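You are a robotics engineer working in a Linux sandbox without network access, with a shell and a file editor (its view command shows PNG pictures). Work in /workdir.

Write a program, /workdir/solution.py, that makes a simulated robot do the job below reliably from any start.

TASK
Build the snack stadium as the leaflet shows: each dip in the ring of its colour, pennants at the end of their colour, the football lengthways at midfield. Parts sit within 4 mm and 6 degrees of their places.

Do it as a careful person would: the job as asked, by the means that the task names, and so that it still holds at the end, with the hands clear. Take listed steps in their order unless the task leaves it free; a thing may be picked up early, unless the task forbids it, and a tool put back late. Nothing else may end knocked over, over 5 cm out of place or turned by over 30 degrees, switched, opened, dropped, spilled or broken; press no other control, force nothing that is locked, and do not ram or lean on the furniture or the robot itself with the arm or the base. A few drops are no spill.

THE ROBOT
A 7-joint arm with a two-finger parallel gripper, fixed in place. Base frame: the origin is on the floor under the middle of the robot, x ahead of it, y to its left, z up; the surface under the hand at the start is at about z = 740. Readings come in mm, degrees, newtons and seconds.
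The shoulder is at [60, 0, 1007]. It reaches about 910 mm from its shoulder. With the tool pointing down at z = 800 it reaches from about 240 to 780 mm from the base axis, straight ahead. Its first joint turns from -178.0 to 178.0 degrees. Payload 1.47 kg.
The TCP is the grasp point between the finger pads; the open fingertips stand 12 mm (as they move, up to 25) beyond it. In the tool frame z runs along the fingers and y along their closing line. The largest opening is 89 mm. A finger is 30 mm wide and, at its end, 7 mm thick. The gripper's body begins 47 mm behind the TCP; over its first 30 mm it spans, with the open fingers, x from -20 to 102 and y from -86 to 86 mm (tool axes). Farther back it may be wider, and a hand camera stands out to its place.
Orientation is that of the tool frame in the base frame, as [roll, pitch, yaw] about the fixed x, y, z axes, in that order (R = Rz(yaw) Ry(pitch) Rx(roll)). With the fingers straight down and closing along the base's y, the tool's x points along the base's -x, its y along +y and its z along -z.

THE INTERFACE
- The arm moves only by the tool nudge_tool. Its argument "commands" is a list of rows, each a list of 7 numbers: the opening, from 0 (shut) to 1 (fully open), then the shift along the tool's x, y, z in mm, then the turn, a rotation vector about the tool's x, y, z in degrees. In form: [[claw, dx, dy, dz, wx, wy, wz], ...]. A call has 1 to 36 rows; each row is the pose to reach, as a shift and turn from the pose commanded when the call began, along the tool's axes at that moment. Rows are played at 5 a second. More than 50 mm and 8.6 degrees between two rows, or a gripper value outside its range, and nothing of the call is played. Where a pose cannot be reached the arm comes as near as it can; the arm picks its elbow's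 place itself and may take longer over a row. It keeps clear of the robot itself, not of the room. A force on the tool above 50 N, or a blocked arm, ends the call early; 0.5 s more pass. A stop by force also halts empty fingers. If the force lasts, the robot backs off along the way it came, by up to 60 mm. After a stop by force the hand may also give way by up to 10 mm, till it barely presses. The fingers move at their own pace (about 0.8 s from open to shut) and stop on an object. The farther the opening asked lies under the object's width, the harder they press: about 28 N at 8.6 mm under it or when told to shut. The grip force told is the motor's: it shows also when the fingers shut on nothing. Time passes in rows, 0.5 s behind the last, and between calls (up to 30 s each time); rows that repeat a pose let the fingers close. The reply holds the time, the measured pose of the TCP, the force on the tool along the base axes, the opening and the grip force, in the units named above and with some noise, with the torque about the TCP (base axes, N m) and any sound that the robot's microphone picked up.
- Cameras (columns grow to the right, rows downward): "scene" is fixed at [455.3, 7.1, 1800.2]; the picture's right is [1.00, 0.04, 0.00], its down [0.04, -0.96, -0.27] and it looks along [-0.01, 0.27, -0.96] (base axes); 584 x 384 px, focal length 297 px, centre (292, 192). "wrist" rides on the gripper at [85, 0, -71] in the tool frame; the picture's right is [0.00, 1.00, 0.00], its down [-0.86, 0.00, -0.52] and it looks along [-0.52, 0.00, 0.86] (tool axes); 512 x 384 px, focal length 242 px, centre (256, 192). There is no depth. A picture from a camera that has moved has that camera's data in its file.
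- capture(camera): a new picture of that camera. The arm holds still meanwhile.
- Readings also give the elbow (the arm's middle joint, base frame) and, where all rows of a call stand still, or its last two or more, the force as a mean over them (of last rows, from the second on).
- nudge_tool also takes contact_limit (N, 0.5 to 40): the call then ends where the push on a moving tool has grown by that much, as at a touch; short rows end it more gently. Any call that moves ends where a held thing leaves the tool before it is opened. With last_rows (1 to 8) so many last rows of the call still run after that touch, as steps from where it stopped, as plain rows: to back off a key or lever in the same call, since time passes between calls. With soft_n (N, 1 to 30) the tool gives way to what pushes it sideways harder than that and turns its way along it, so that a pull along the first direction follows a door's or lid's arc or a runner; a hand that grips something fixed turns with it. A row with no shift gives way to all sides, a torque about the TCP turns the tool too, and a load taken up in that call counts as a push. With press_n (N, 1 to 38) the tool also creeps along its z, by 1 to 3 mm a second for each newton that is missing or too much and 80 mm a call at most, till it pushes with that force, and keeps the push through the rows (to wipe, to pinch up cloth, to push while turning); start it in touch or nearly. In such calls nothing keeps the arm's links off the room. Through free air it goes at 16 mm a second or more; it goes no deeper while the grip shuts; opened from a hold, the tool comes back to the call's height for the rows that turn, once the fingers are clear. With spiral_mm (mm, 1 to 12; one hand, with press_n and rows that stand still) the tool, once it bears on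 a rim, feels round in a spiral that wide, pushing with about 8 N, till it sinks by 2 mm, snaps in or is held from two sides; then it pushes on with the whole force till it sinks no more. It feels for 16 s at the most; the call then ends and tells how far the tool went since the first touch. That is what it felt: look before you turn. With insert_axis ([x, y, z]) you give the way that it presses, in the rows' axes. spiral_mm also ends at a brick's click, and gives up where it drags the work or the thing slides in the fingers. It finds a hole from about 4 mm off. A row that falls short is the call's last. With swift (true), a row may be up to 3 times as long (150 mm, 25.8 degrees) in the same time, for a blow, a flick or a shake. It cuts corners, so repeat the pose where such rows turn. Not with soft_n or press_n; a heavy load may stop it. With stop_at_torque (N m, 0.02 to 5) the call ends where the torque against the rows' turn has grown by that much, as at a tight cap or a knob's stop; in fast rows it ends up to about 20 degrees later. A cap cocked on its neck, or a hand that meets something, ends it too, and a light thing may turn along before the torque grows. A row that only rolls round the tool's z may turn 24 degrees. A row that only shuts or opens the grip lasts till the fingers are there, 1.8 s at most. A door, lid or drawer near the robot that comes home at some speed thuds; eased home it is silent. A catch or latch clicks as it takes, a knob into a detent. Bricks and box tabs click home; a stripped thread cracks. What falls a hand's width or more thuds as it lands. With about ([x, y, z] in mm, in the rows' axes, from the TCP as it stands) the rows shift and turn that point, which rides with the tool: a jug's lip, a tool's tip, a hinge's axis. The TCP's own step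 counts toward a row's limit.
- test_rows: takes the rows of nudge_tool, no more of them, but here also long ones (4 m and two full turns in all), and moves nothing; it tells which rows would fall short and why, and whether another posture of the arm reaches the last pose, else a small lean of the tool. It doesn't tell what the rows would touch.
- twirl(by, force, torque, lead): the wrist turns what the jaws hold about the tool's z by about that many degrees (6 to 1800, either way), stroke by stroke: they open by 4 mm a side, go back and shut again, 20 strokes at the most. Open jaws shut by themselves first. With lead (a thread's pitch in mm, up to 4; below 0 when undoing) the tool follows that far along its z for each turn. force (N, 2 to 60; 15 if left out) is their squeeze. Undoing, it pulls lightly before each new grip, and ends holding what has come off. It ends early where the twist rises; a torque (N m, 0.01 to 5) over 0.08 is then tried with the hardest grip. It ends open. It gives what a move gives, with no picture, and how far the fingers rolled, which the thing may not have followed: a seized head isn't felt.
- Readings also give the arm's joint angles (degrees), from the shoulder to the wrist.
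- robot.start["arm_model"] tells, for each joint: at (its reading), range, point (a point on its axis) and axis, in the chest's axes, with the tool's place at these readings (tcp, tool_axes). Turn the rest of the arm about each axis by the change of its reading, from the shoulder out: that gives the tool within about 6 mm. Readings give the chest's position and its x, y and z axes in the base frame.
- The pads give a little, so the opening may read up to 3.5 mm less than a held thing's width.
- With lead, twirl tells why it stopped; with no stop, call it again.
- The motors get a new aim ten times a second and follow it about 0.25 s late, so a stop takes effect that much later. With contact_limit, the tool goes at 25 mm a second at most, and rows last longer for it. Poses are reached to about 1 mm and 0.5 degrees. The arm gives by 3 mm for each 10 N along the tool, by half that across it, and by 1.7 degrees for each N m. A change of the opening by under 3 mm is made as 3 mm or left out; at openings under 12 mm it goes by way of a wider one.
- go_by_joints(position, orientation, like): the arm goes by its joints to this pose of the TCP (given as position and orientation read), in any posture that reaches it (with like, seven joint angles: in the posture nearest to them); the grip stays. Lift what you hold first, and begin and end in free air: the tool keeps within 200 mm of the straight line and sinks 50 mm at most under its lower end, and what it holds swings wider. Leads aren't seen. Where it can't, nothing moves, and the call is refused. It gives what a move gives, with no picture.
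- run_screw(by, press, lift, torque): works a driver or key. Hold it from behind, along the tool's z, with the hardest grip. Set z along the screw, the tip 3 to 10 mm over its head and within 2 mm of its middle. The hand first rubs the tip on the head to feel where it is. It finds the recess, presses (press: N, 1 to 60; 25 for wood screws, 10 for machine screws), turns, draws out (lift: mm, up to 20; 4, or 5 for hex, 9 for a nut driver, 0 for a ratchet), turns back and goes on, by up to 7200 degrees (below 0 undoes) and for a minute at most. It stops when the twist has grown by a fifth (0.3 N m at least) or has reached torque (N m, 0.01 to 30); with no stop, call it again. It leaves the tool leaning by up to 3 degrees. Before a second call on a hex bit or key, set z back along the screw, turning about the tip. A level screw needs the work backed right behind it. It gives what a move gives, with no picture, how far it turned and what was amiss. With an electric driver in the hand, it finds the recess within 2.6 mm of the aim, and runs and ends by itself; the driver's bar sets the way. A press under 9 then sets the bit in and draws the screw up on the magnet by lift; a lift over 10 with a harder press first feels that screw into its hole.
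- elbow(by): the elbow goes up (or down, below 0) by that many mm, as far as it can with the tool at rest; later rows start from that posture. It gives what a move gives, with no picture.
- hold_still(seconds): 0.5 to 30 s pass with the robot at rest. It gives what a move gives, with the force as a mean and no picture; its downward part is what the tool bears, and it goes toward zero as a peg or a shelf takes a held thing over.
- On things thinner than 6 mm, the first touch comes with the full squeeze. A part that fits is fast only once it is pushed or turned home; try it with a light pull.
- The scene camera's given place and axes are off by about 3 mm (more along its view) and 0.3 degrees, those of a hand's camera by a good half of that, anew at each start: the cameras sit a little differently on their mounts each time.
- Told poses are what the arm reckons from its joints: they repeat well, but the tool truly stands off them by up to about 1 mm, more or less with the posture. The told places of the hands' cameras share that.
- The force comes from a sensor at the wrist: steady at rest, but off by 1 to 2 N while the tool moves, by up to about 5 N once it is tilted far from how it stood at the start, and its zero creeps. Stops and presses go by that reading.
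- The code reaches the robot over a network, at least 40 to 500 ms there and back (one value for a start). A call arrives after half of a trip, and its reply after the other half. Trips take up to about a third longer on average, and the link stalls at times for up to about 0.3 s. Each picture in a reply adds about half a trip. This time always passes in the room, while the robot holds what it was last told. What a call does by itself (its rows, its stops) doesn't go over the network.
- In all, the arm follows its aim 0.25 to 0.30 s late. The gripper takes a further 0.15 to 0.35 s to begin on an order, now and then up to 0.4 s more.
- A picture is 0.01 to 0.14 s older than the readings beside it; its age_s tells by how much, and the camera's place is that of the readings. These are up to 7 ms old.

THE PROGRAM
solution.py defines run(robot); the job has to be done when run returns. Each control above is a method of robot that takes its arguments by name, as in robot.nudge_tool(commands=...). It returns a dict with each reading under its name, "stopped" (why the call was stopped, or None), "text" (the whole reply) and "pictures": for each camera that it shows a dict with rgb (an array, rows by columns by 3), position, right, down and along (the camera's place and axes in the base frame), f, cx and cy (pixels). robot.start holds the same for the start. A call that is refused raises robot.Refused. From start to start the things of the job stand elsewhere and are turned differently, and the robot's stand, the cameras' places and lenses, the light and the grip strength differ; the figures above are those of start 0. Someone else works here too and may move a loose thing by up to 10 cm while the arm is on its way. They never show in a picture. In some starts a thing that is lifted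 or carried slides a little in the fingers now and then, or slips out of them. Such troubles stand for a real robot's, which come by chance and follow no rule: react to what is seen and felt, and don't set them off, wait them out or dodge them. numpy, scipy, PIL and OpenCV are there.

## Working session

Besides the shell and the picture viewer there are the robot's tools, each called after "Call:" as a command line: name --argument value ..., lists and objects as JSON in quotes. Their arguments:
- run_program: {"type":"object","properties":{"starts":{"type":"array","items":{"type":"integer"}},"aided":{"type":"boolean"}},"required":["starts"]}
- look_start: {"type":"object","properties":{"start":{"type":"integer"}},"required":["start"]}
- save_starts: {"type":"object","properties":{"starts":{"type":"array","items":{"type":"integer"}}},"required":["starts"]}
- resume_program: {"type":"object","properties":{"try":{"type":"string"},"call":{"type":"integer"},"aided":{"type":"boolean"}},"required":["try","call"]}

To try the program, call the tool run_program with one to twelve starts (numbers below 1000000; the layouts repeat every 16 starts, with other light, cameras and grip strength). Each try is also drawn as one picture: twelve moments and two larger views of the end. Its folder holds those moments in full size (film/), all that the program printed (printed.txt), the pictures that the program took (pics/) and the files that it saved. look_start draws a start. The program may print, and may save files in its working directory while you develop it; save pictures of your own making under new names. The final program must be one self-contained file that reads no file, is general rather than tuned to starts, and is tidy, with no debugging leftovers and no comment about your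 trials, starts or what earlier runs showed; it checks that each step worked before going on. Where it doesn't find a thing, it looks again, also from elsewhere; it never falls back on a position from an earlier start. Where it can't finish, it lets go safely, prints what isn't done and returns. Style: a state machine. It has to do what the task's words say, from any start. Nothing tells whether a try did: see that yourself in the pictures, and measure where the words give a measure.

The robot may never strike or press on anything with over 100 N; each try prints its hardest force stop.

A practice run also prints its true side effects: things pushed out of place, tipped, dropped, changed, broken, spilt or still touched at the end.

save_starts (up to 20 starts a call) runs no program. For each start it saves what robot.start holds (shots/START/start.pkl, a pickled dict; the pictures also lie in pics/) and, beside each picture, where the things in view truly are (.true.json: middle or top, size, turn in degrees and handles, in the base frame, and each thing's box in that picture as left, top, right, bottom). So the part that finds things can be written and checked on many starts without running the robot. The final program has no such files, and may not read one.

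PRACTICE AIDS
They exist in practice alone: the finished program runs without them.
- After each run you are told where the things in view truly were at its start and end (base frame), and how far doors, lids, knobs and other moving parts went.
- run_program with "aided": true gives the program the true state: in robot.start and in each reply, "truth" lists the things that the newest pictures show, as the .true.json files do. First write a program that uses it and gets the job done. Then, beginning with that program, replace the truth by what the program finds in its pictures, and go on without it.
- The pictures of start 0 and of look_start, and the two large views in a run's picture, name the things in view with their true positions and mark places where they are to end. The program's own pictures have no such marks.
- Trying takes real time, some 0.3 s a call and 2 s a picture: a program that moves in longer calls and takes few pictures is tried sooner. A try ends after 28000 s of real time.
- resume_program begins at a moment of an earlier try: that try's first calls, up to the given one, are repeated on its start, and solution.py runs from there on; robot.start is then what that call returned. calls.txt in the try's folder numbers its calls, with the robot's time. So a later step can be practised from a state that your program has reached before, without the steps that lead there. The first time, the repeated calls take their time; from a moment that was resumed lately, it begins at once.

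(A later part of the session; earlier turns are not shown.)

```bash
cd /workdir && ls && wc -l src/* dev/* && cat src/_head.py src/a_geometry.py src/b_shapes.py
```

```text
dev
pics
runs
shots
solution.py
src
start0
tmp
   11 src/_head.py
   64 src/a_geometry.py
  268 src/b_shapes.py
  236 src/c_vision.py
   84 src/d_parts.py
  122 src/e_world.py
  115 src/f_arm.py
   61 src/g_plan.py
  419 src/h_job.py
   57 dev/base.py
    8 dev/build.py
  119 dev/g0.py
   14 dev/gv.py
   62 dev/harness.py
   46 dev/lib.py
   39 dev/m1.py
   52 dev/m2.py
   16 dev/m3.py
   57 dev/survey.py
    6 dev/sv.py
   23 dev/truth.py
   12 dev/view.py
 1891 total
"""Builds the snack stadium of the leaflet."""

from dataclasses import dataclass, field
from enum import Enum, auto
from functools import cached_property, lru_cache

import cv2
import numpy as np
from scipy.optimize import least_squares
from scipy.spatial import ConvexHull
from scipy.spatial.transform import Rotation
# ---------------------------------------------------------------- geometry

UP = np.array([0.0, 0.0, 1.0])
inv = np.linalg.inv
norm = np.linalg.norm


def pose(position=(0, 0, 0), rotation=np.eye(3)):
    T = np.eye(4)
    T[:3, :3], T[:3, 3] = rotation, position
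    return T


def shift(x, y, z):
    return pose((x, y, z))


def turn(axis, degrees):
    return pose(rotation=Rotation.from_euler(axis, degrees, degrees=True).as_matrix())


def flat(x, y, z, yaw):
    return shift(x, y, z) @ turn("z", yaw)


def twist(step):
    """The pose of six numbers: a shift in mm and a rotation vector in degrees."""
    return pose(step[:3], Rotation.from_rotvec(step[3:], degrees=True).as_matrix())


def untwist(T):
    return np.r_[T[:3, 3], Rotation.from_matrix(T[:3, :3]).as_rotvec(degrees=True)]


def apply(T, points):
    return np.asarray(points, float) @ T[:3, :3].T + T[:3, 3]


def unit(v):
    return v / np.maximum(norm(v, axis=-1, keepdims=True), 1e-9)


def wrap(degrees):
    return (degrees + 180) % 360 - 180


def bearing(v):
    return np.degrees(np.arctan2(v[1], v[0]))


def swing(a, b):
    """The smallest turn that takes direction a to direction b."""
    axis = np.cross(a, b)
    return twist(np.r_[0, 0, 0, unit(axis) * np.degrees(np.arctan2(norm(axis), a @ b))])


def about(point, T):
    return shift(*point) @ T @ shift(*-np.asarray(point, float))


def gap(A, B):
    """Distance in mm and angle in degrees between two poses."""
    step = untwist(inv(A) @ B)
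    return norm(step[:3]), norm(step[3:])
# ---------------------------------------------------------------- shapes

def rectangle(hx, hy, z, x=0, y=0):
    return np.array([(x + a * hx, y + b * hy, z) for a, b in ((1, 1), (-1, 1), (-1, -1), (1, -1))], float)


def circle(r, z, x=0, y=0, n=16):
    a = np.arange(n) * 2 * np.pi / n
    return np.c_[x + r * np.cos(a), y + r * np.sin(a), np.full(n, z)]


def lattice(*axes):
    return np.stack(np.meshgrid(*axes, indexing="ij"), -1).reshape(-1, len(axes)).astype(float)


def span(low, high, step):
    return np.linspace(low, high, int(np.ceil((high - low) / step)) + 1)


class Shape:
    """A rigid thing in its own frame: edges to look for, convex solids, and spots of known paint."""

    def __init__(self, spacing=2.5):
        self.spacing = spacing
        self.points = self.directions = self.corners = np.zeros((0, 3))
        self.lathes, self.solids, self.spots = [], [], []

    def edges(self, points, directions):
        self.points = np.r_[self.points, points]
        self.directions = np.r_[self.directions, unit(np.broadcast_to(directions, points.shape))]

    def line(self, a, b):
        length = norm(b - a)
        rim = min(2.0, 0.3 * length)
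        self.edges(a + unit(b - a) * span(rim, length - rim, self.spacing)[:, None], b - a)

    def loop(self, corners):
        for a, b in zip(corners, np.roll(corners, -1, 0)):
            self.line(a, b)

    def ring(self, r, z, x=0, y=0):
        points = circle(r, z, x, y, max(12, int(6.3 * r / self.spacing)))
        self.edges(points, np.cross(UP, points - (x, y, z)))

    def solid(self, *corners):
        corners = np.concatenate(corners)
        self.solids.append((corners, np.unique(ConvexHull(corners).equations.round(4), axis=0)))
        self.corners = np.r_[self.corners, corners]

    def cage(self, a, b):
        self.loop(a)
        self.loop(b)
        for p, q in zip(a, b):
            self.line(p, q)

    def box(self, hx, hy, z0, z1, x=0, y=0, edges=True):
        ends = rectangle(hx, hy, z0, x, y), rectangle(hx, hy, z1, x, y)
        self.solid(*ends)
        if edges:
            self.cage(*ends)

    def lathe(self, radii, heights, frame=np.eye(4)):
        """A convex body of revolution about the frame's z; its edges depend on the viewpoint."""
        z = span(heights[0], heights[-1], self.spacing)
        r = np.interp(z, heights, radii)
        self.lathes.append((frame, (r[1:] + r[:-1]) / 2, (z[1:] + z[:-1]) / 2, np.diff(r) / np.diff(z)))
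        self.solid(*(apply(frame, circle(0.97 * a, b, n=12)) for a, b in list(zip(radii, heights))))

    def paint(self, name, xs, ys, zs, weight=1.0):
        """Spots that show this paint, or with a negative weight spots that must not."""
        self.spots.append((name, lattice(xs, ys, zs), weight))

    @cached_property
    def skin(self):
        """Points all over the solids' faces."""
        points = []
        for corners, _ in self.solids:
            for a, b, c in corners[ConvexHull(corners).simplices]:
                n = int(max(norm(b - a), norm(c - a), norm(c - b)) / 6) + 1
                u, v = lattice(range(n + 1), range(n + 1)).T / n
                points.append((a + np.outer(u, b - a) + np.outer(v, c - a))[u + v < 1.001])
        points = np.concatenate(points)
        return points[np.unique(np.round(points / 3), axis=0, return_index=True)[1]]

    def depth(self, points):
        """How deep each point lies inside the solids; below 0 outside."""
        return np.max([-(points @ planes[:, :3].T + planes[:, 3]).max(1) for _, planes in self.solids], 0)

    def outline(self, eye):
        """Edge points and their directions for an eye given in the thing's frame."""
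        points, directions = [self.points], [self.directions]
        for frame, r, z, slope in self.lathes:
            e = apply(inv(frame), eye)
            cosine = (r + slope * (e[2] - z)) / max(np.hypot(e[0], e[1]), 1e-6)
            keep = abs(cosine) < 1
            for side in (1, -1):
                a = np.arctan2(e[1], e[0]) + side * np.arccos(cosine[keep])
                p = np.c_[r[keep] * np.cos(a), r[keep] * np.sin(a), z[keep]]
                points.append(apply(frame, p))
                directions.append(unit(np.cross(np.c_[np.cos(a), np.sin(a), -slope[keep]], e - p)) @ frame[:3, :3].T)
        return np.concatenate(points), np.concatenate(directions)


DECK = 12.0
RINGS = {"red": (-62, 74), "green": (62, 74), "yellow": (-62, -74), "white": (62, -74)}
CORNERS = [(-150, 110), (150, 110), (150, -110), (-150, -110)]
GOAL_PEGS = [(-113, 0), (113, 0)]
TOWER_HEIGHT, WALL_HEIGHT = 75.0, 58.0


def board_shape():
    s = Shape(4)
    s.box(169.4, 129.5, 0, DECK - 0.3, edges=False)
    s.loop(rectangle(169.4, 129.5, DECK - 0.3))
    s.loop(rectangle(132.5, 39.4, DECK + 0.55))
    for colour, (x, y) in RINGS.items():
        s.solid(circle(27.5, DECK, x, y), circle(27.5, DECK + 6, x, y))
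        s.paint(colour, span(x - 12, x + 12, 8), span(y - 12, y + 12, 8), [DECK], 0.5)
    for places, half, top, height in ((CORNERS, 6.05, 4.25, 30.3), (GOAL_PEGS, 5.05, 3.2, 12.4)):
        for x, y in places:
            foot, neck, head = (rectangle(w, w, DECK + z, x, y) for w, z in ((half, 0), (half, height - 3.2), (top, height)))
            s.solid(foot, neck, head)
            s.cage(foot, neck)
    s.paint("grass", span(-83, 83, 18.5), span(-30, 30, 10), [DECK])
    s.paint("blue", [-125, -100], span(-30, 30, 6), [DECK])
    s.paint("orange", [125, 100], span(-30, 30, 6), [DECK])
    s.paint("wood", span(-120, 120, 10), [-116, 116], [DECK])
    return s


def dip_shape(colour):
    s = Shape()
    s.lathe([19.7, 25], [0, 35.5])
    s.ring(19.7, 0)
    s.ring(25, 35.5)
    s.ring(22.2, 35.5)
    s.paint(colour, span(-12, 12, 4), span(-12, 12, 4), [35.5])
    return s


def goal_shape():
    s = Shape()
    s.box(14, 14, 0, 17.5)
    s.box(4.5, 4.5, 17.5, 60)
    s.box(6, 31, 60, 71.5)
    for y in (-29, 29):
        s.lathe([3, 3], [71.5, 105], shift(0, y, 0))
        s.ring(3, 105, 0, y)
    s.paint("yellow", [-3, 0, 3], span(-28, 28, 3), [71.5])
    s.paint("yellow", [-11, 11], span(-11, 11, 3), [17.5], 0.5)
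    return s


def football_shape():
    s = Shape()
    t = np.sin(np.linspace(-1.4, 1.4, 11))
    s.lathe(21.7 * (1 - abs(t) ** 2.23) ** 0.73, 35.7 * t, shift(0, 0, 17.4) @ turn("y", 90))
    s.paint("brown", span(-16, 16, 4), [-14, -11, 11, 14], [30], 0.6)
    s.paint("brown", [-27, -24, 24, 27], [-3, 0, 3], [28], 0.4)
    return s


def tower_shape():
    s = Shape()
    side = np.array([(18, -18, 0), (18, -3.55, 0), (11, -3.55, 0), (11, 3.55, 0), (18, 3.55, 0)])
    section = np.concatenate([apply(turn("z", a), side) for a in (0, 90, 180, 270)])
    s.cage(section, section + UP * TOWER_HEIGHT)
    s.ring(6.4, TOWER_HEIGHT)
    s.box(11, 11, 0, TOWER_HEIGHT, edges=False)
    for x, y in lattice([-10.775, 10.775], [-10.775, 10.775]):
        s.box(7.225, 7.225, 0, TOWER_HEIGHT, x, y, edges=False)
    s.paint("slate", [-15, -11, -8, 8, 11, 15], [-15, -11, -8, 8, 11, 15], [TOWER_HEIGHT])
    return s


def wall_shape(half):
    s = Shape()
    s.box(half, 3, 0, WALL_HEIGHT)
    s.paint("wood", span(3 - half, half - 3, 2), [0], [WALL_HEIGHT])
    s.paint("wood", np.r_[span(-half - 20, -half - 3, 2), span(half + 3, half + 20, 2)], [0], [WALL_HEIGHT], -0.5)
    return s


def scoreboard_shape():
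    s = Shape()
    section = np.array([(0, 11, 0), (0, 11, 54), (0, -11, 54), (0, -11, 0),
                        (0, -3.7, 0), (0, -3.7, 14), (0, 3.7, 14), (0, 3.7, 0)])
    s.cage(section - (45, 0, 0), section + (45, 0, 0))
    s.box(45, 11, 14, 54, edges=False)
    for y in (-7.35, 7.35):
        s.box(45, 3.65, 0, 14, 0, y, edges=False)
    s.paint("black", span(-40, 40, 4), span(-7, 7, 3.5), [54])
    return s


def pennant_shape(colour):
    """The flag points along x."""
    s = Shape(2)
    s.lathe([5.9, 5.9], [1, 57])
    s.lathe([6.1, 6.1], [57, 87.5])
    s.ring(6.1, 57)
    s.ring(6.1, 87.5)
    flag = np.array([(6, 0, 57), (49, 0, 71.5), (6, 0, 87.5)])
    s.solid(flag + (0, 1, 0), flag - (0, 1, 0))
    for y in (-1, 1):
        s.line(flag[0] + (0, y, 0), flag[1] + (0, y, 0))
        s.line(flag[1] + (0, y, 0), flag[2] + (0, y, 0))
    s.paint("wood", [-2, 0, 2], [-2, 0, 2], [89])
    s.paint(colour, span(8, 40, 2), [0], [72])
    s.paint(colour, span(8, 20, 2), [0], [65], 0.5)
    s.paint(colour, span(8, 20, 2), [0], [79], 0.5)
    return s


HOLDER_HOLES = [-63, -21, 21, 63]


def holder_shape():
    s = Shape(4)
    s.box(82, 22, 0, 28)
    s.paint("wood", span(-76, 76, 6), [-16, -10, 10, 16], [28])
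    s.paint("wood", span(-76, 76, 6), [-34, 34], [28], -0.3)
    s.paint("wood", [-94, 94], span(-16, 16, 4), [28], -0.3)
    return s


def leaflet_shape():
    s = Shape(8)
    sheet = apply(turn("x", 60), rectangle(210, 148.5, 0, 0, 148.5))
    s.loop(sheet)
    s.solid(sheet, sheet[:2] * (1, 1, 0))
    for up in span(15, 280, 45):
        s.paint("paper", span(-195, 195, 15), [up * 0.5], [up * 0.866])
    for up in span(15, 280, 90):
        s.paint("paper", [-235, 235], [up * 0.5], [up * 0.866], -0.5)
    s.paint("paper", span(-195, 195, 15), [-15], [0], -2)
    return s


def fingertip(opening):
    """How far the fingertips stand beyond the TCP."""
    return np.sqrt(3025 - (opening / 2 - 9) ** 2) - 29.9


def fingers_shape(opening):
    """Fingers and their links in the tool frame."""
    s = Shape(5)
    tip, pad = fingertip(opening), opening / 2
    elbow = np.interp(opening, [12, 89], [58, 86]), np.interp(opening, [12, 50, 89], [-42, -50, -68])
    for side in (1, -1):
        def level(half, y0, y1, z):
            return rectangle(half, (y1 - y0) / 2, z, 0, side * (y0 + y1) / 2)
        s.solid(level(15, pad, pad + 7, tip), level(15, pad, pad + 7, tip - 13))
        s.solid(level(15, pad, pad + 13, tip - 13), level(15, pad, pad + 13, tip - 40))
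        s.solid(level(15, pad + 2, pad + 13, tip - 40), level(15, pad + 2, pad + 33, tip - 58), level(15, pad + 2, pad + 33, tip - 68))
        s.solid(level(8, pad + 20, pad + 33, tip - 56), level(8, 30, elbow[0], elbow[1] + 4), level(8, 30, elbow[0], elbow[1] - 15))
    return s


@lru_cache(None)
def hand_shape(opening):
    """Fingers, body, wrist and camera in the tool frame."""
    s = fingers_shape(opening)
    s.box(21, 50, -78, -47, edges=False)
    s.box(47, 50, -150, -78, -9, edges=False)
    s.box(48, 48, -200, -150, edges=False)
    s.box(17, 14, -98, -65, 91, edges=False)
    return s
```

```bash
cd /workdir && cat src/c_vision.py src/d_parts.py
```

```text
# ---------------------------------------------------------------- vision

PAINTS = {"red": (138, 52, 44), "green": (122, 141, 62), "yellow": (193, 150, 43), "white": (208, 202, 191),
          "grass": (57, 116, 61), "blue": (50, 78, 147), "orange": (205, 101, 41), "wood": (193, 166, 121),
          "brown": (100, 58, 38), "slate": (87, 89, 89), "black": (57, 55, 54), "paper": (172, 170, 158)}


def tint(rgb):
    """Two ratios of colour, which light and shade hardly change, and the brightness."""
    r, g, b = np.log(np.moveaxis(np.asarray(rgb, np.float32), -1, 0).clip(0) + 15)
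    return r - g, b - g, (r + g + b) / 3


def likeness(tints, paint):
    red, blue, light = tint(PAINTS[paint])
    widths = 0.07 + 0.2 * abs(red), 0.07 + 0.3 * abs(blue), 0.45
    return np.exp(-0.5 * sum(((a - b) / w) ** 2 for a, b, w in zip(tints, (red, blue, light), widths)))


class Picture:
    """A picture with its camera's pose; one from the wrist also knows where the hand was."""

    def __init__(self, shot, mount=np.eye(4), tool=None, opening=None):
        axes = Rotation.from_matrix(np.c_[shot["right"], shot["down"], shot["along"]]).as_matrix()
        self.camera = pose(shot["position"], axes) @ mount
        self.lens = np.array([[shot["f"], 0, shot["cx"] - 0.5], [0, shot["f"], shot["cy"] - 0.5], [0, 0, 1]])
        self.image = cv2.GaussianBlur(np.asarray(shot["rgb"], np.float32), (0, 0), 0.6)
        self.tool = tool
        self.fingers = [] if tool is None else [(fingers_shape(round(opening)), tool)]
        self.clear = np.zeros(self.image.shape[:2], np.float32)
        self.clear[2:-2, 2:-2] = 1
        for shape, at in self.fingers:
            for corners, _ in shape.solids:
                cv2.fillConvexPoly(self.clear, cv2.convexHull(self.project(apply(at, corners)).round().astype(np.int32)), 0)
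            self.clear[366:] = 0
        self.clear = cv2.erode(self.clear, np.ones((5, 5)))

    @property
    def eye(self):
        return self.camera[:3, 3]

    def project(self, points):
        q = apply(inv(self.camera), points) @ self.lens.T
        return q[..., :2] / np.maximum(q[..., 2:], 1.0)

    def inside(self, uv):
        return (uv > 4).all(-1) & (uv[..., 0] < self.image.shape[1] - 5) & (uv[..., 1] < (364 if self.fingers else 379))

    def plan_view(self, source, corner, cell, size, z):
        """Source, laid onto a level grid at height z; columns run along x and rows along y."""
        grid = np.array([[cell, 0, corner[0]], [0, cell, corner[1]], [0, 0, z], [0, 0, 1]])
        return cv2.warpPerspective(source, self.lens @ inv(self.camera)[:3] @ grid, tuple(size),
                                   flags=cv2.INTER_LINEAR | cv2.WARP_INVERSE_MAP)


def sample(image, uv):
    uv = uv.astype(np.float32)
    return cv2.remap(image, uv[..., 0], uv[..., 1], cv2.INTER_CUBIC, borderMode=cv2.BORDER_REPLICATE)


def hidden(points, eye, bodies, margin):
    """Which points lie behind the solids of the bodies, each grown by margin."""
    result = np.zeros(len(points), bool)
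    for shape, at in bodies:
        p, e = apply(inv(at), points), apply(inv(at), eye)
        low, high = shape.corners.min(0), shape.corners.max(0)
        middle = (low + high) / 2 - e
        near = np.flatnonzero(norm(np.cross(unit(p - e), middle), axis=1) < norm(high - low) / 2 + 3)
        for _, planes in shape.solids if len(near) else ():
            a = p[near] @ planes[:, :3].T + planes[:, 3] - margin
            b = e @ planes[:, :3].T + planes[:, 3] - margin
            t = a / np.where(a == b, 1e-9, a - b)
            result[near] |= np.where(a > b, t, 0).max(1).clip(0) < np.where(a <= b, t, 1).min(1).clip(None, 1)
    return result


def visible_edges(shape, at, picture, others):
    """The thing's edge points that the picture can show: in space, in the picture, and their normals there."""
    points, directions = shape.outline(apply(inv(at), picture.eye))
    points, directions = apply(at, points), directions @ at[:3, :3].T
    uv = picture.project(points)
    along = picture.project(points + 0.1 * directions) - uv
    keep = picture.inside(uv) & (norm(along, axis=1) * norm(points - picture.eye, axis=1) > 0.02 * picture.lens[0, 0])
    keep[keep] = ~hidden(points[keep], picture.eye, [(shape, at)], -0.2)
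    keep[keep] = ~hidden(points[keep] + 3 * unit(picture.eye - points[keep]), picture.eye, others + picture.fingers, 0.7)
    return points[keep], uv[keep], unit(along[keep]) @ np.array([[0, 1], [-1, 0]])


def nearest_edges(picture, uv, normals, reach):
    """Offset along each normal to the likeliest edge within reach, and that edge's strength."""
    steps = np.arange(-reach - 1, reach + 1.01, 0.5)
    across = uv[:, None] + normals[:, None] * steps[:, None]
    along = (normals @ np.array([[0, 1], [-1, 0]]))[:, None]
    profile = sum(sample(picture.image, across + k * along) for k in (-1, 0, 1)) / 3
    slope = norm(profile[:, 2:] - profile[:, :-2], axis=2)
    peaks = (slope[:, 1:-1] >= slope[:, 2:]) & (slope[:, 1:-1] > slope[:, :-2])
    rank = peaks * np.sqrt(slope[:, 1:-1]) * np.exp(-0.7 * (steps[2:-2] / reach) ** 2)
    best, rows = rank.argmax(1) + 1, np.arange(len(uv))
    a, b, c = (slope[rows, best + k] for k in (-1, 0, 1))
    return steps[best + 1] + 0.25 * (a - c) / np.minimum(a - 2 * b + c, -1e-6), b * peaks.any(1)


@dataclass
class Fit:
    at: np.ndarray
    support: float = 0.0
    count: int = 0
    information: np.ndarray = None


def fit(shape, start, pictures, spread, others=(), frame=None, reaches=(4, 3, 2, 1.5, 1.5), prior=None):
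    """Draw the thing's edges onto those in the pictures.

    Spread tells how far (mm and degrees, along and about the frame's axes) it may be from the prior pose.
    """
    prior = start if prior is None else prior
    frame = prior if frame is None else frame
    stiffness = np.diag(1 / np.square(spread))
    result = Fit(start)
    for reach in reaches:
        rows, offsets, strengths = [], [], []
        for picture in pictures:
            points, uv, normals = visible_edges(shape, result.at, picture, list(others))
            if len(points) == 0:
                continue
            offset, strength = nearest_edges(picture, uv, normals, reach)
            pull = np.stack([((picture.project(points + 0.01 * axis) - uv) * normals).sum(1) * 100 for axis in frame[:3, :3].T], 1)
            rows.append(np.c_[pull, np.radians(np.cross(apply(inv(frame), points), pull))])
            offsets.append(offset)
            strengths.append(strength)
        if sum(map(len, rows)) < 8:
            return Fit(start)
        J, offset, strength = map(np.concatenate, (rows, offsets, strengths))
        so_far = untwist(inv(frame) @ result.at @ inv(prior) @ frame)
        trust = np.clip((strength - 2) / 12, 0, 1)
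        step = np.zeros(6)
        for _ in range(6):
            weight = trust / (1 + ((offset - J @ step) / (0.3 * reach)) ** 2) ** 2 / reach ** 2 * 2
            information = J.T @ (J * weight[:, None])
            step = np.linalg.solve(information + stiffness, J.T @ (weight * offset) - stiffness @ so_far)
        good = (abs(offset - J @ step) < 0.7) * np.clip((strength - 2) / 6, 0, 1)
        result = Fit(frame @ twist(step) @ inv(frame) @ result.at, good.mean(), len(good), information)
    return result


def calibrate(pictures, fits):
    """How the wrist camera sits off its told place, from views of one thing out of different directions."""
    def misfit(x):
        mount, thing = twist(x[:6]), fits[0].at @ twist(x[6:])
        terms = [x[:6] / [1.5, 1.5, 1.5, 0.15, 0.15, 0.15]]
        for picture, seen in zip(pictures, fits):
            error = untwist(inv(thing) @ picture.camera @ mount @ inv(picture.camera) @ seen.at)
            terms.append(error / [0.3, 0.3, 0.3, 0.07, 0.07, 0.05])
        return np.concatenate(terms)

    best = least_squares(misfit, np.zeros(12), loss="soft_l1", f_scale=2).x
    return twist(best[:6]), fits[0].at @ twist(best[6:])


def paint_match(shape, at, pictures, others=()):
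    """How well the thing's painted spots show their paints, from 0 to 1."""
    total = weights = 0.0
    for paint, spots, weight in shape.spots:
        points, seen = apply(at, spots), []
        for picture in pictures:
            uv = picture.project(points)
            shown = picture.inside(uv) & ~hidden(points + UP, picture.eye, list(others) + picture.fingers, 0.5)
            if shown.any():
                seen.extend(likeness(tint(sample(picture.image, uv[None, shown])), paint)[0])
        if seen:
            total, weights = total + weight * np.mean(seen), weights + max(weight, 0)
    return total / max(weights, 0.1)


class Sweep:
    """Several pictures laid onto level grids: whatever lies at a grid's height looks the same in all of them."""

    def __init__(self, pictures, middle, half, cell):
        self.pictures, self.cell = pictures, cell
        self.corner = np.asarray(middle[:2]) - half
        self.size = np.full(2, int(2 * half / cell) + 1)
        self.levels = {}

    def level(self, z):
        """Edge directions as doubled angles (two maps), and the pictures' tints with their weights."""
        if z not in self.levels:
            edges, tints, total = 0, [], np.float32(0.2)
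            for picture in self.pictures:
                weight = picture.plan_view(picture.clear, self.corner, self.cell, self.size, z)
                fine = picture.plan_view(picture.image, self.corner - self.cell / 4, self.cell / 2, 2 * self.size, z)
                gx, gy = (cv2.Sobel(fine, -1, *order, scale=0.25) for order in ((1, 0), (0, 1)))
                tensor = np.dstack([(gx * gx - gy * gy).sum(2), 2 * (gx * gy).sum(2), (gx * gx + gy * gy).sum(2)])
                tensor = cv2.GaussianBlur(cv2.resize(tensor, tuple(self.size), interpolation=cv2.INTER_AREA), (3, 3), 0.6)
                edges = edges + tensor[..., :2] * (weight / (tensor[..., 2] + 150))[..., None]
                tints.append((cv2.resize(fine, tuple(self.size), interpolation=cv2.INTER_AREA).astype(np.uint8), weight))
                total = total + weight
            self.levels[z] = edges / total[..., None], tints, total
        return self.levels[z]

    def painted(self, paint, z):
        _, tints, total = self.level(z)
        return sum(likeness(tint(rgb), paint) * weight for rgb, weight in tints) / total

    def correlate(self, source, points, weights):
        cells = np.round(points[:, :2] / self.cell).astype(int)
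        radius = abs(cells).max()
        kernel = np.zeros((2 * radius + 1,) * 2, np.float32)
        np.add.at(kernel, (cells[:, 1] + radius, cells[:, 0] + radius), weights)
        return cv2.filter2D(source.astype(np.float32), -1, kernel, borderType=cv2.BORDER_CONSTANT)

    def candidates(self, shape, rest, period, most):
        """The likeliest poses of a thing that lies as in rest, but anywhere and turned by up to period degrees."""
        points, directions = shape.outline(apply(inv(rest), rest[:3, 3] + 1e4 * UP))
        points, directions = apply(rest, points), directions @ rest[:3, :3].T
        eyes = circle(300, rest[2, 3] + 600, n=5)
        keep = (abs(directions[:, 2]) < 0.3) & (sum(~hidden(points, eye, [(shape, rest)], -1.5) for eye in eyes) >= 4)
        points, doubled = points[keep], 2 * np.arctan2(directions[keep, 1], directions[keep, 0]) + np.pi
        heights = 3 * np.round(points[:, 2] / 3)
        levels, counts = np.unique(heights, return_counts=True)
        levels = levels[counts > 0.25 * counts.max()]
        paints = [(self.painted(paint, 3 * round(apply(rest, spots)[:, 2].mean() / 3)), apply(rest, spots), weight)
                  for paint, spots, weight in shape.spots]
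        size = norm(points[:, :2], axis=1).max()
        yaws = span(0, period, np.degrees(2.5 * self.cell / size))[:-1] if period else [0]
        scores = []
        for yaw in yaws:
            turned, angles = apply(turn("z", yaw), points), doubled + 2 * np.radians(yaw)
            edge = sum(self.correlate(self.level(z)[0][..., k], turned[heights == z], wave(angles[heights == z]) / np.isin(heights, levels).sum())
                       for z in levels for k, wave in enumerate((np.cos, np.sin)))
            colour = sum(self.correlate(source, apply(turn("z", yaw), spots), weight / len(spots)) for source, spots, weight in paints)
            scores.append(edge.clip(0) * colour.clip(0) / sum(max(weight, 0) for *_, weight in paints))
        best, which = np.max(scores, 0), np.argmax(scores, 0)
        rows, columns = np.nonzero((best == cv2.dilate(best, np.ones((9, 9)))) & (best > 0.01))
        order = np.argsort(-best[rows, columns])[:most]
        return [(best[r, c], flat(*self.corner + self.cell * np.array([c, r]), 0, yaws[which[r, c]]) @ rest)
                for r, c in zip(rows[order], columns[order])]
# ---------------------------------------------------------------- parts and their places

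FLIP = turn("x", 180)
PADS = (0, 0, 12)


@dataclass(eq=False)
class Grip:
    tool: np.ndarray
    width: float
    cost: float


def grips(width, heights, tilts, yaws=(0,), xs=(0,), cost=0.0):
    """Grips from above, the preferred values first. Tilt raises the camera's side about the closing line."""
    return [Grip(turn("z", yaw) @ shift(x, 0, height) @ FLIP @ about(PADS, turn("y", tilt)), width,
                 cost + 0.7 * i + 0.6 * j + 0.3 * k + 1.5 * n)
            for i, height in enumerate(heights) for j, tilt in enumerate(tilts)
            for k, x in enumerate(xs) for n, yaw in enumerate(yaws)]


@dataclass(eq=False)
class Kind:
    name: str
    shape: Shape
    period: int                 # it looks the same after this turn; 0 for a round thing
    cell: float = 2             # the grid on which it is searched
    stands: float = 0           # height of its foot over the table as it is supplied
    grips: list = field(default_factory=list)
    entry: float = 0            # how far over its seat it first meets what takes it
    squeeze: float = 12         # how far under its width the jaws are asked to shut
    press: float = 6            # the push that counts as a touch
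    wobble: tuple = (0.15, 0.3)  # how freely it turns between the pads, about the tool's x and z

    @property
    def turns(self):
        return [turn("z", angle) for angle in range(0, 360, self.period or 15)]


TILTS = (0, 10, 20, 28, 35, 42, -10, -20)
BOARD = Kind("board", board_shape(), 360, cell=8)
LEAFLET = Kind("leaflet", leaflet_shape(), 360, cell=8)
HOLDER = Kind("pennant holder", holder_shape(), 180, cell=3)
DIPS = {colour: Kind(colour + " dip", dip_shape(colour), 0, grips=grips(50, (35, 39), (0, 10, 20, 30, -10)),
                     entry=6, squeeze=5, press=4, wobble=(2, 0.1)) for colour in RINGS}
GOAL = Kind("goal post", goal_shape(), 180, entry=12.4,
            grips=grips(12, (73, 79), TILTS, yaws=(90,)) + grips(64, (80, 88), TILTS, cost=5))
FOOTBALL = Kind("football", football_shape(), 180, grips=grips(43.4, (29, 32), (0, 10, 20, 30, -10)),
                entry=1, squeeze=5.4, press=3, wobble=(2, 2))
TOWER = Kind("tower", tower_shape(), 90, grips=grips(36, (66, 73), TILTS), entry=30.3)
LONG_WALL = Kind("long wall", wall_shape(138), 180, cell=3, stands=8, entry=TOWER_HEIGHT,
                 grips=grips(6, (54, 58), (15, 25), xs=(48, 54)) + grips(6, (54, 58), (0,), xs=(55,), cost=1.5))
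SHORT_WALL = Kind("short wall", wall_shape(98), 180, cell=3, stands=8, entry=TOWER_HEIGHT,
                  grips=grips(6, (54, 58, 62, 65), (8, 15, 0, 25), xs=(15, 20, 26)))
SCOREBOARD = Kind("scoreboard", scoreboard_shape(), 180, grips=grips(22, (50, 56), TILTS), entry=14)
PENNANTS = {colour: Kind(colour + " pennant", pennant_shape(colour), 360, stands=6, entry=22, wobble=(0.15, 4),
                         grips=grips(12.2, (79, 85), TILTS, yaws=(0, 180))) for colour in ("blue", "orange")}
WALLS = (LONG_WALL, SHORT_WALL)


@dataclass(eq=False)
class Slot:
    step: int
    kind: Kind
    seat: np.ndarray
    attempts: int = 0

    def __str__(self):
        return "the {} at ({:.0f}, {:.0f}) on the board".format(self.kind.name, *self.seat[:2, 3])


def leaflet_steps():
    """Every part's seat on the board, whose x runs from the blue end to the orange one, in the leaflet's order."""
    slots = [Slot(2, DIPS[colour], shift(x, y, DECK + 0.5)) for colour, (x, y) in RINGS.items()]
    slots += [Slot(3, GOAL, shift(x, y, DECK + 0.5)) for x, y in GOAL_PEGS]
    slots += [Slot(4, FOOTBALL, shift(0, 0, DECK + 0.5))]
    slots += [Slot(5, TOWER, shift(x, y, DECK)) for x, y in CORNERS]
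    slots += [Slot(6, LONG_WALL, shift(0, y, DECK)) for y in (110, -110)]
    slots += [Slot(6, SHORT_WALL, flat(x, 0, DECK, 90)) for x in (150, -150)]
    slots += [Slot(7, SCOREBOARD, shift(0, 110, DECK + WALL_HEIGHT - SCOREBOARD.entry))]
    for x, y in CORNERS:
        kind = PENNANTS["orange" if x > 0 else "blue"]
        slots.append(Slot(8, kind, flat(x, y, DECK + TOWER_HEIGHT - kind.entry, 0 if x > 0 else 180)))
    return slots
```

```bash
cd /workdir && cat src/e_world.py src/f_arm.py src/g_plan.py
```

```text
# ---------------------------------------------------------------- what stands where

NOMINAL_TABLE = 740.0
ON_TABLE = (4, 4, 0.6, 0.15, 0.15, 5)


def level(T, z):
    return flat(T[0, 3], T[1, 3], z, bearing(T[:3, 0]))


class Thing:
    """One thing. Its pose is kept relative to the board once it stands on it, and is None while it is lost."""

    def __init__(self, kind):
        self.kind, self.shape = kind, kind.shape
        self.base = self.local = self.last_seen = self.slot = None

    @property
    def at(self):
        return self.local if self.base is None or self.local is None else self.base.last_seen @ self.local

    def put(self, at, base=None):
        self.base, self.last_seen = base, at
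        self.local = at if base is None else inv(base.last_seen) @ at

    def lose(self):
        self.last_seen = self.last_seen if self.local is None else self.at
        self.base = self.local = self.slot = None


class Terrain:
    """The height of everything on the table, grown by each of three margins."""

    CELL, HALF, MARGINS = 2, 800, (2, 6, 14)

    def __init__(self, bodies, middle, floor):
        self.corner = middle[:2] - self.HALF
        heights = np.full((2 * self.HALF // self.CELL,) * 2, floor, np.float32)
        for shape, at in bodies:
            for corners, planes in shape.solids:
                cells = self.cells(apply(at, corners))
                grid = lattice(*(range(low, high + 1) for low, high in zip(cells.min(0), cells.max(0))))
                planes = planes @ inv(at)
                slack = 1.0 - (grid * self.CELL + self.corner) @ planes[:, :2].T - planes[:, 3]
                rising = planes[:, 2] > -1e-3
                top = (slack[:, rising] / planes[rising, 2].clip(1e-3)).min(1)
                foot = (slack[:, ~rising] / planes[~rising, 2]).max(1, initial=-1e9)
                keep = top > np.maximum(foot, floor)
                np.maximum.at(heights, tuple(grid[keep].astype(int).T), top[keep] - 1.0)
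        self.maps = [cv2.dilate(heights, cv2.getStructuringElement(cv2.MORPH_ELLIPSE, (margin + 1,) * 2)) + margin
                     for margin in self.MARGINS]

    def cells(self, points):
        return np.round((points[:, :2] - self.corner) / self.CELL).astype(int).clip(0, 2 * self.HALF // self.CELL - 1)

    def rise(self, points):
        """How far the points would have to rise to keep each margin."""
        i, j = self.cells(points).T
        return [(heights[i, j] - points[:, 2]).max() for heights in self.maps]


class World:
    def __init__(self, slots, middle):
        self.table, self.middle = NOMINAL_TABLE, middle
        self.board = Thing(BOARD)
        kinds = sorted((slot.kind for slot in slots), key=lambda kind: -np.ptp(kind.shape.corners, axis=0).max())
        self.things = [self.board, Thing(LEAFLET), Thing(HOLDER)] + [Thing(kind) for kind in kinds]

    def bodies(self, *without):
        return [(thing.shape, thing.at) for thing in self.things if thing.at is not None and thing not in without]

    def terrain(self, *without):
        return Terrain(self.bodies(*without), self.middle, self.table)

    def lost(self):
        return [thing for thing in self.things if thing.at is None]

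    def overlaps(self, shape, at):
        points = apply(at, shape.skin[::3])
        return any((other.depth(apply(inv(there), points)) > -2).mean() > 0.35 for other, there in self.bodies())

    def measure(self, thing, start, pictures, spread=ON_TABLE, reaches=(5, 3, 2, 1.5, 1.5), prior=None):
        """Fit the thing in the pictures; returns the fit and how well its paint matches there."""
        others = self.bodies(thing)
        found = fit(thing.shape, start, pictures, spread, others, reaches=reaches, prior=prior)
        return found, paint_match(thing.shape, found.at, pictures, others)

    def find(self, things, pictures, middle, half):
        """Search the pictures for these lost things, within a square around middle."""
        sweeps = {}
        for kind in dict.fromkeys(thing.kind for thing in things):
            wanted = [thing for thing in things if thing.kind is kind]
            sweep = sweeps.setdefault(kind.cell, Sweep(pictures, middle, half, kind.cell))
            rest = shift(0, 0, self.table + kind.stands)
            spread = np.array(ON_TABLE) * kind.cell / 2
            ranked = []
            for score, start in sweep.candidates(kind.shape, rest, kind.period, 2 * len(wanted) + 4):
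                if self.overlaps(kind.shape, start):
                    continue
                if kind in PENNANTS.values():
                    start = max((start @ turn("z", yaw) for yaw in range(0, 360, 10)),
                                key=lambda T: paint_match(kind.shape, T, pictures))
                found, paint = self.measure(wanted[0], start, pictures, spread, (kind.cell + 2, 4, 3, 2, 1.5))
                if found.support > 0.4 and paint > 0.35:
                    ranked.append((score * found.support * paint, found.at))
            for _, at in sorted(ranked, key=lambda entry: -entry[0]):
                if wanted and not self.overlaps(kind.shape, at):
                    wanted.pop().put(level(at, rest[2, 3]))

    def confirm(self, thing, pictures):
        """Refresh where the thing stands. False where the pictures show that it is gone, None where they can't tell."""
        if thing.base is not None:
            found, paint = self.measure(thing, thing.at, pictures, (0.6, 0.6, 0.3, 0.2, 0.2, 1.5), (2.5, 1.5, 1.5))
        else:
            height = self.table + min((0, thing.kind.stands), key=lambda z: abs(self.table + z - thing.at[2, 3]))
            found, paint = self.measure(thing, thing.at, pictures, prior=level(thing.at, height))
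        if found.count < 25:
            return None
        if found.support < 0.4:
            return False if found.support < 0.25 or paint < 0.3 else None
        thing.put(found.at, thing.base)
        return True
# ---------------------------------------------------------------- the arm

FULL_OPENING = 89.0
WRIST_BEHIND, WRIST_ASIDE, ARM_LENGTH = 247.0, 76.0, 648.0


class Interrupted(Exception):
    """A move ended before its goal."""


def eased(curve, mm, degrees):
    """Poses along curve(0..1) that start and end gently and lie no farther apart than this."""
    probes = [curve(s) for s in np.linspace(0, 1, 17)]
    steps = np.array([gap(a, b) for a, b in zip(probes, probes[1:])]) / (mm, degrees)
    way = np.r_[0, np.cumsum(steps.max(1) + 1e-6)]
    t = np.linspace(0, 1, int(np.ceil(1.5 * way[-1])) + 1)[1:]
    return [curve(s) for s in np.interp(way[-1] * (t - np.sin(2 * np.pi * t) / (4 * np.pi)), way, np.linspace(0, 1, 17))]


def straight(start, goal, mm=30, degrees=6):
    step = untwist(inv(start) @ goal)
    return eased(lambda s: start @ twist(s * step), mm, degrees)


class Arm:
    def __init__(self, robot):
        self.robot = robot
        self.read(robot.start)
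        self.aim, self.claw = self.at, self.opening
        self.shoulder = robot.start["chest position"] + np.array(robot.start["arm_model"]["point"][1]) @ np.array(robot.start["chest axes"])
        self.told_mount = inv(self.at) @ Picture(robot.start["pictures"]["wrist"]).camera
        self.mount = np.eye(4)

    def read(self, reply):
        self.at = pose(reply["position"], Rotation.from_euler("xyz", reply["orientation"], degrees=True).as_matrix())
        self.opening, self.stopped = reply["opening"], reply["stopped"]
        self.force, self.torque = np.array(reply["ft_force"]), np.array(reply["ft_torque"])

    def rows(self, poses):
        return [[float(np.clip(self.claw / FULL_OPENING, 0, 1)), *map(float, untwist(inv(self.aim) @ T))] for T in poses]

    def play(self, poses, touch=None):
        """Run through the poses. Returns whether a push of touch newtons ended the move."""
        limits = {} if touch is None else {"contact_limit": touch}
        for first in range(0, len(poses), 36):
            part = poses[first:first + 36]
            self.read(self.robot.nudge_tool(commands=self.rows(part), **limits))
            distance, angle = gap(self.at, part[-1])
            self.aim = self.at if self.stopped or distance > 8 or angle > 3 else part[-1]
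            if touch and self.stopped and "as much as was asked" in self.stopped:
                return True
            if self.aim is self.at:
                raise Interrupted(self.stopped or "the arm fell short")
        return False

    def settle(self, poses):
        """Run through the poses in free air and come to rest; the reading then trims the reckoned aim."""
        self.play(poses + poses[-1:] * 3)
        error = untwist(inv(self.aim) @ self.at)
        self.aim = self.aim @ twist(error * (1.0 if norm(error[:3]) > 1.5 else 0.4))

    def rest(self):
        self.play([self.aim] * 3)

    def set_jaws(self, opening):
        self.claw = opening
        self.play([self.aim] * 4)

    def look(self):
        shot = self.robot.capture(camera="wrist")["pictures"]["wrist"]
        return Picture(shot, self.mount, Picture(shot).camera @ inv(self.told_mount), self.opening)

    def overview(self):
        return Picture(self.robot.capture(camera="scene")["pictures"]["scene"])

    def polar(self, T):
        """Azimuth, radius and height about the shoulder, spin from the outward direction, and the hand's lean."""
        hand, offset = T @ FLIP, T[:3, 3] - self.shoulder
        lean = swing(hand[2, :3], UP)
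        spin = wrap(bearing((hand @ inv(lean))[:3, 0]) - bearing(offset))
        return np.r_[bearing(offset), norm(offset[:2]), T[2, 3], spin, untwist(lean)[3:5]]

    def unpolar(self, q):
        return flat(*self.shoulder[:2], q[2], q[0]) @ flat(q[1], 0, 0, q[3]) @ twist(np.r_[0, 0, 0, q[4:], 0]) @ FLIP

    def slack(self, T):
        """How much reach is to spare at this pose."""
        d = apply(inv(T), self.shoulder) + (0, 0, WRIST_BEHIND)
        return ARM_LENGTH - np.hypot(d[2], norm(d[:2]) - WRIST_ASIDE)

    def route(self, start, goal, terrain, points, lowest):
        """Up, round the shoulder and down, so that the points (tool frame) pass over everything."""
        a, b = self.polar(start), self.polar(goal)
        s = np.linspace(0, 1, 41)
        needs = []
        for q in a + np.outer(s, b - a):
            placed = apply(self.unpolar(q), points)
            needs.append(q[2] + max(0, terrain.rise(placed)[-1] + 8, lowest - placed[:, 2].min()))
        needs = np.maximum(needs, np.maximum(np.r_[needs[1:], 0], np.r_[0, needs[:-1]]))
        heights = np.minimum(np.maximum.accumulate(needs), np.maximum.accumulate(needs[::-1])[::-1])

        def over(t):
            q = a + t * (b - a)
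            q[2] = np.interp(t, s, heights)
            return self.unpolar(q)

        return straight(start, over(0)) + eased(over, 42, 7.5) + straight(over(1), goal)

    def reaches(self, poses):
        """Whether the robot says that it can follow these poses."""
        chosen = [poses[round(i)] for i in np.linspace(0, len(poses) - 1, min(36, len(poses)))]
        try:
            return not self.robot.test_rows(commands=self.rows(chosen)).get("would fall short")
        except self.robot.Refused:
            return False
# ---------------------------------------------------------------- choosing a grip

@dataclass
class Stance:
    """How the hand stands to a thing: which of the thing's like sides it faces, its lean, and its opening."""
    cost: float
    turned: np.ndarray
    lean: np.ndarray
    opening: float


@dataclass
class Plan:
    cost: float
    thing: Thing
    slot: Slot
    grip: Grip
    pick: Stance
    place: Stance


def crowding(terrain, tool, grip, opening):
    """The cost of having the hand here, both open and shut; infinite where it would touch something."""
    rise = np.max([terrain.rise(apply(tool, hand_shape(round(w)).skin)) for w in (opening, grip.width)], 0)
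    return np.inf if rise[0] > 0 else 4.0 * (rise[1] > 0) + 1.0 * (rise[2] > 0)


def stances(arm, terrain, at, kind, grip, leans=(0,)):
    """The two best ways to have this grip on a thing of this kind at this pose."""
    options = []
    for turned in kind.turns:
        for angle in leans:
            lean = about(PADS, turn("x", angle))
            tool = at @ turned @ grip.tool @ lean
            slack = min(arm.slack(tool), arm.slack(shift(0, 0, 130) @ tool))
            if slack < 8:
                continue
            _, radius, _, spin, *_ = arm.polar(tool)
            if abs(spin) < 170:
                cost = 0.6 * abs(angle) + 0.08 * max(0, 35 - slack) + 0.004 * abs(spin)
                cost += 0.08 * max(0, abs(spin) - np.interp(radius, [200, 320], [40, 125]))
                openings = [min(grip.width + room + 0.6 * abs(angle), FULL_OPENING) for room in (20, 14, 9)]
                options.append(min((Stance(cost + 0.8 * i + crowding(terrain, tool, grip, opening), turned, lean, opening)
                                    for i, opening in enumerate(openings)), key=lambda stance: stance.cost))
            break
    return sorted((stance for stance in options if stance.cost < np.inf), key=lambda stance: stance.cost)[:2]


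def plans(arm, world, things, slots):
    """Ways to take one of the things to one of the slots, the best first."""
    found = []
    for thing in things:
        terrain = world.terrain(thing)
        for grip in thing.kind.grips:
            picks = stances(arm, terrain, thing.at, thing.kind, grip, (0, 4, -4, 8, -8, 12, -12, 16, -16))
            for slot in slots if picks else ():
                if slot.kind is thing.kind:
                    places = stances(arm, terrain, world.board.at @ slot.seat, thing.kind, grip)
                    found += [Plan(grip.cost + pick.cost + place.cost + 3 * slot.attempts, thing, slot, grip, pick, place)
                              for pick in picks for place in places]
    return sorted(found, key=lambda plan: plan.cost)
```

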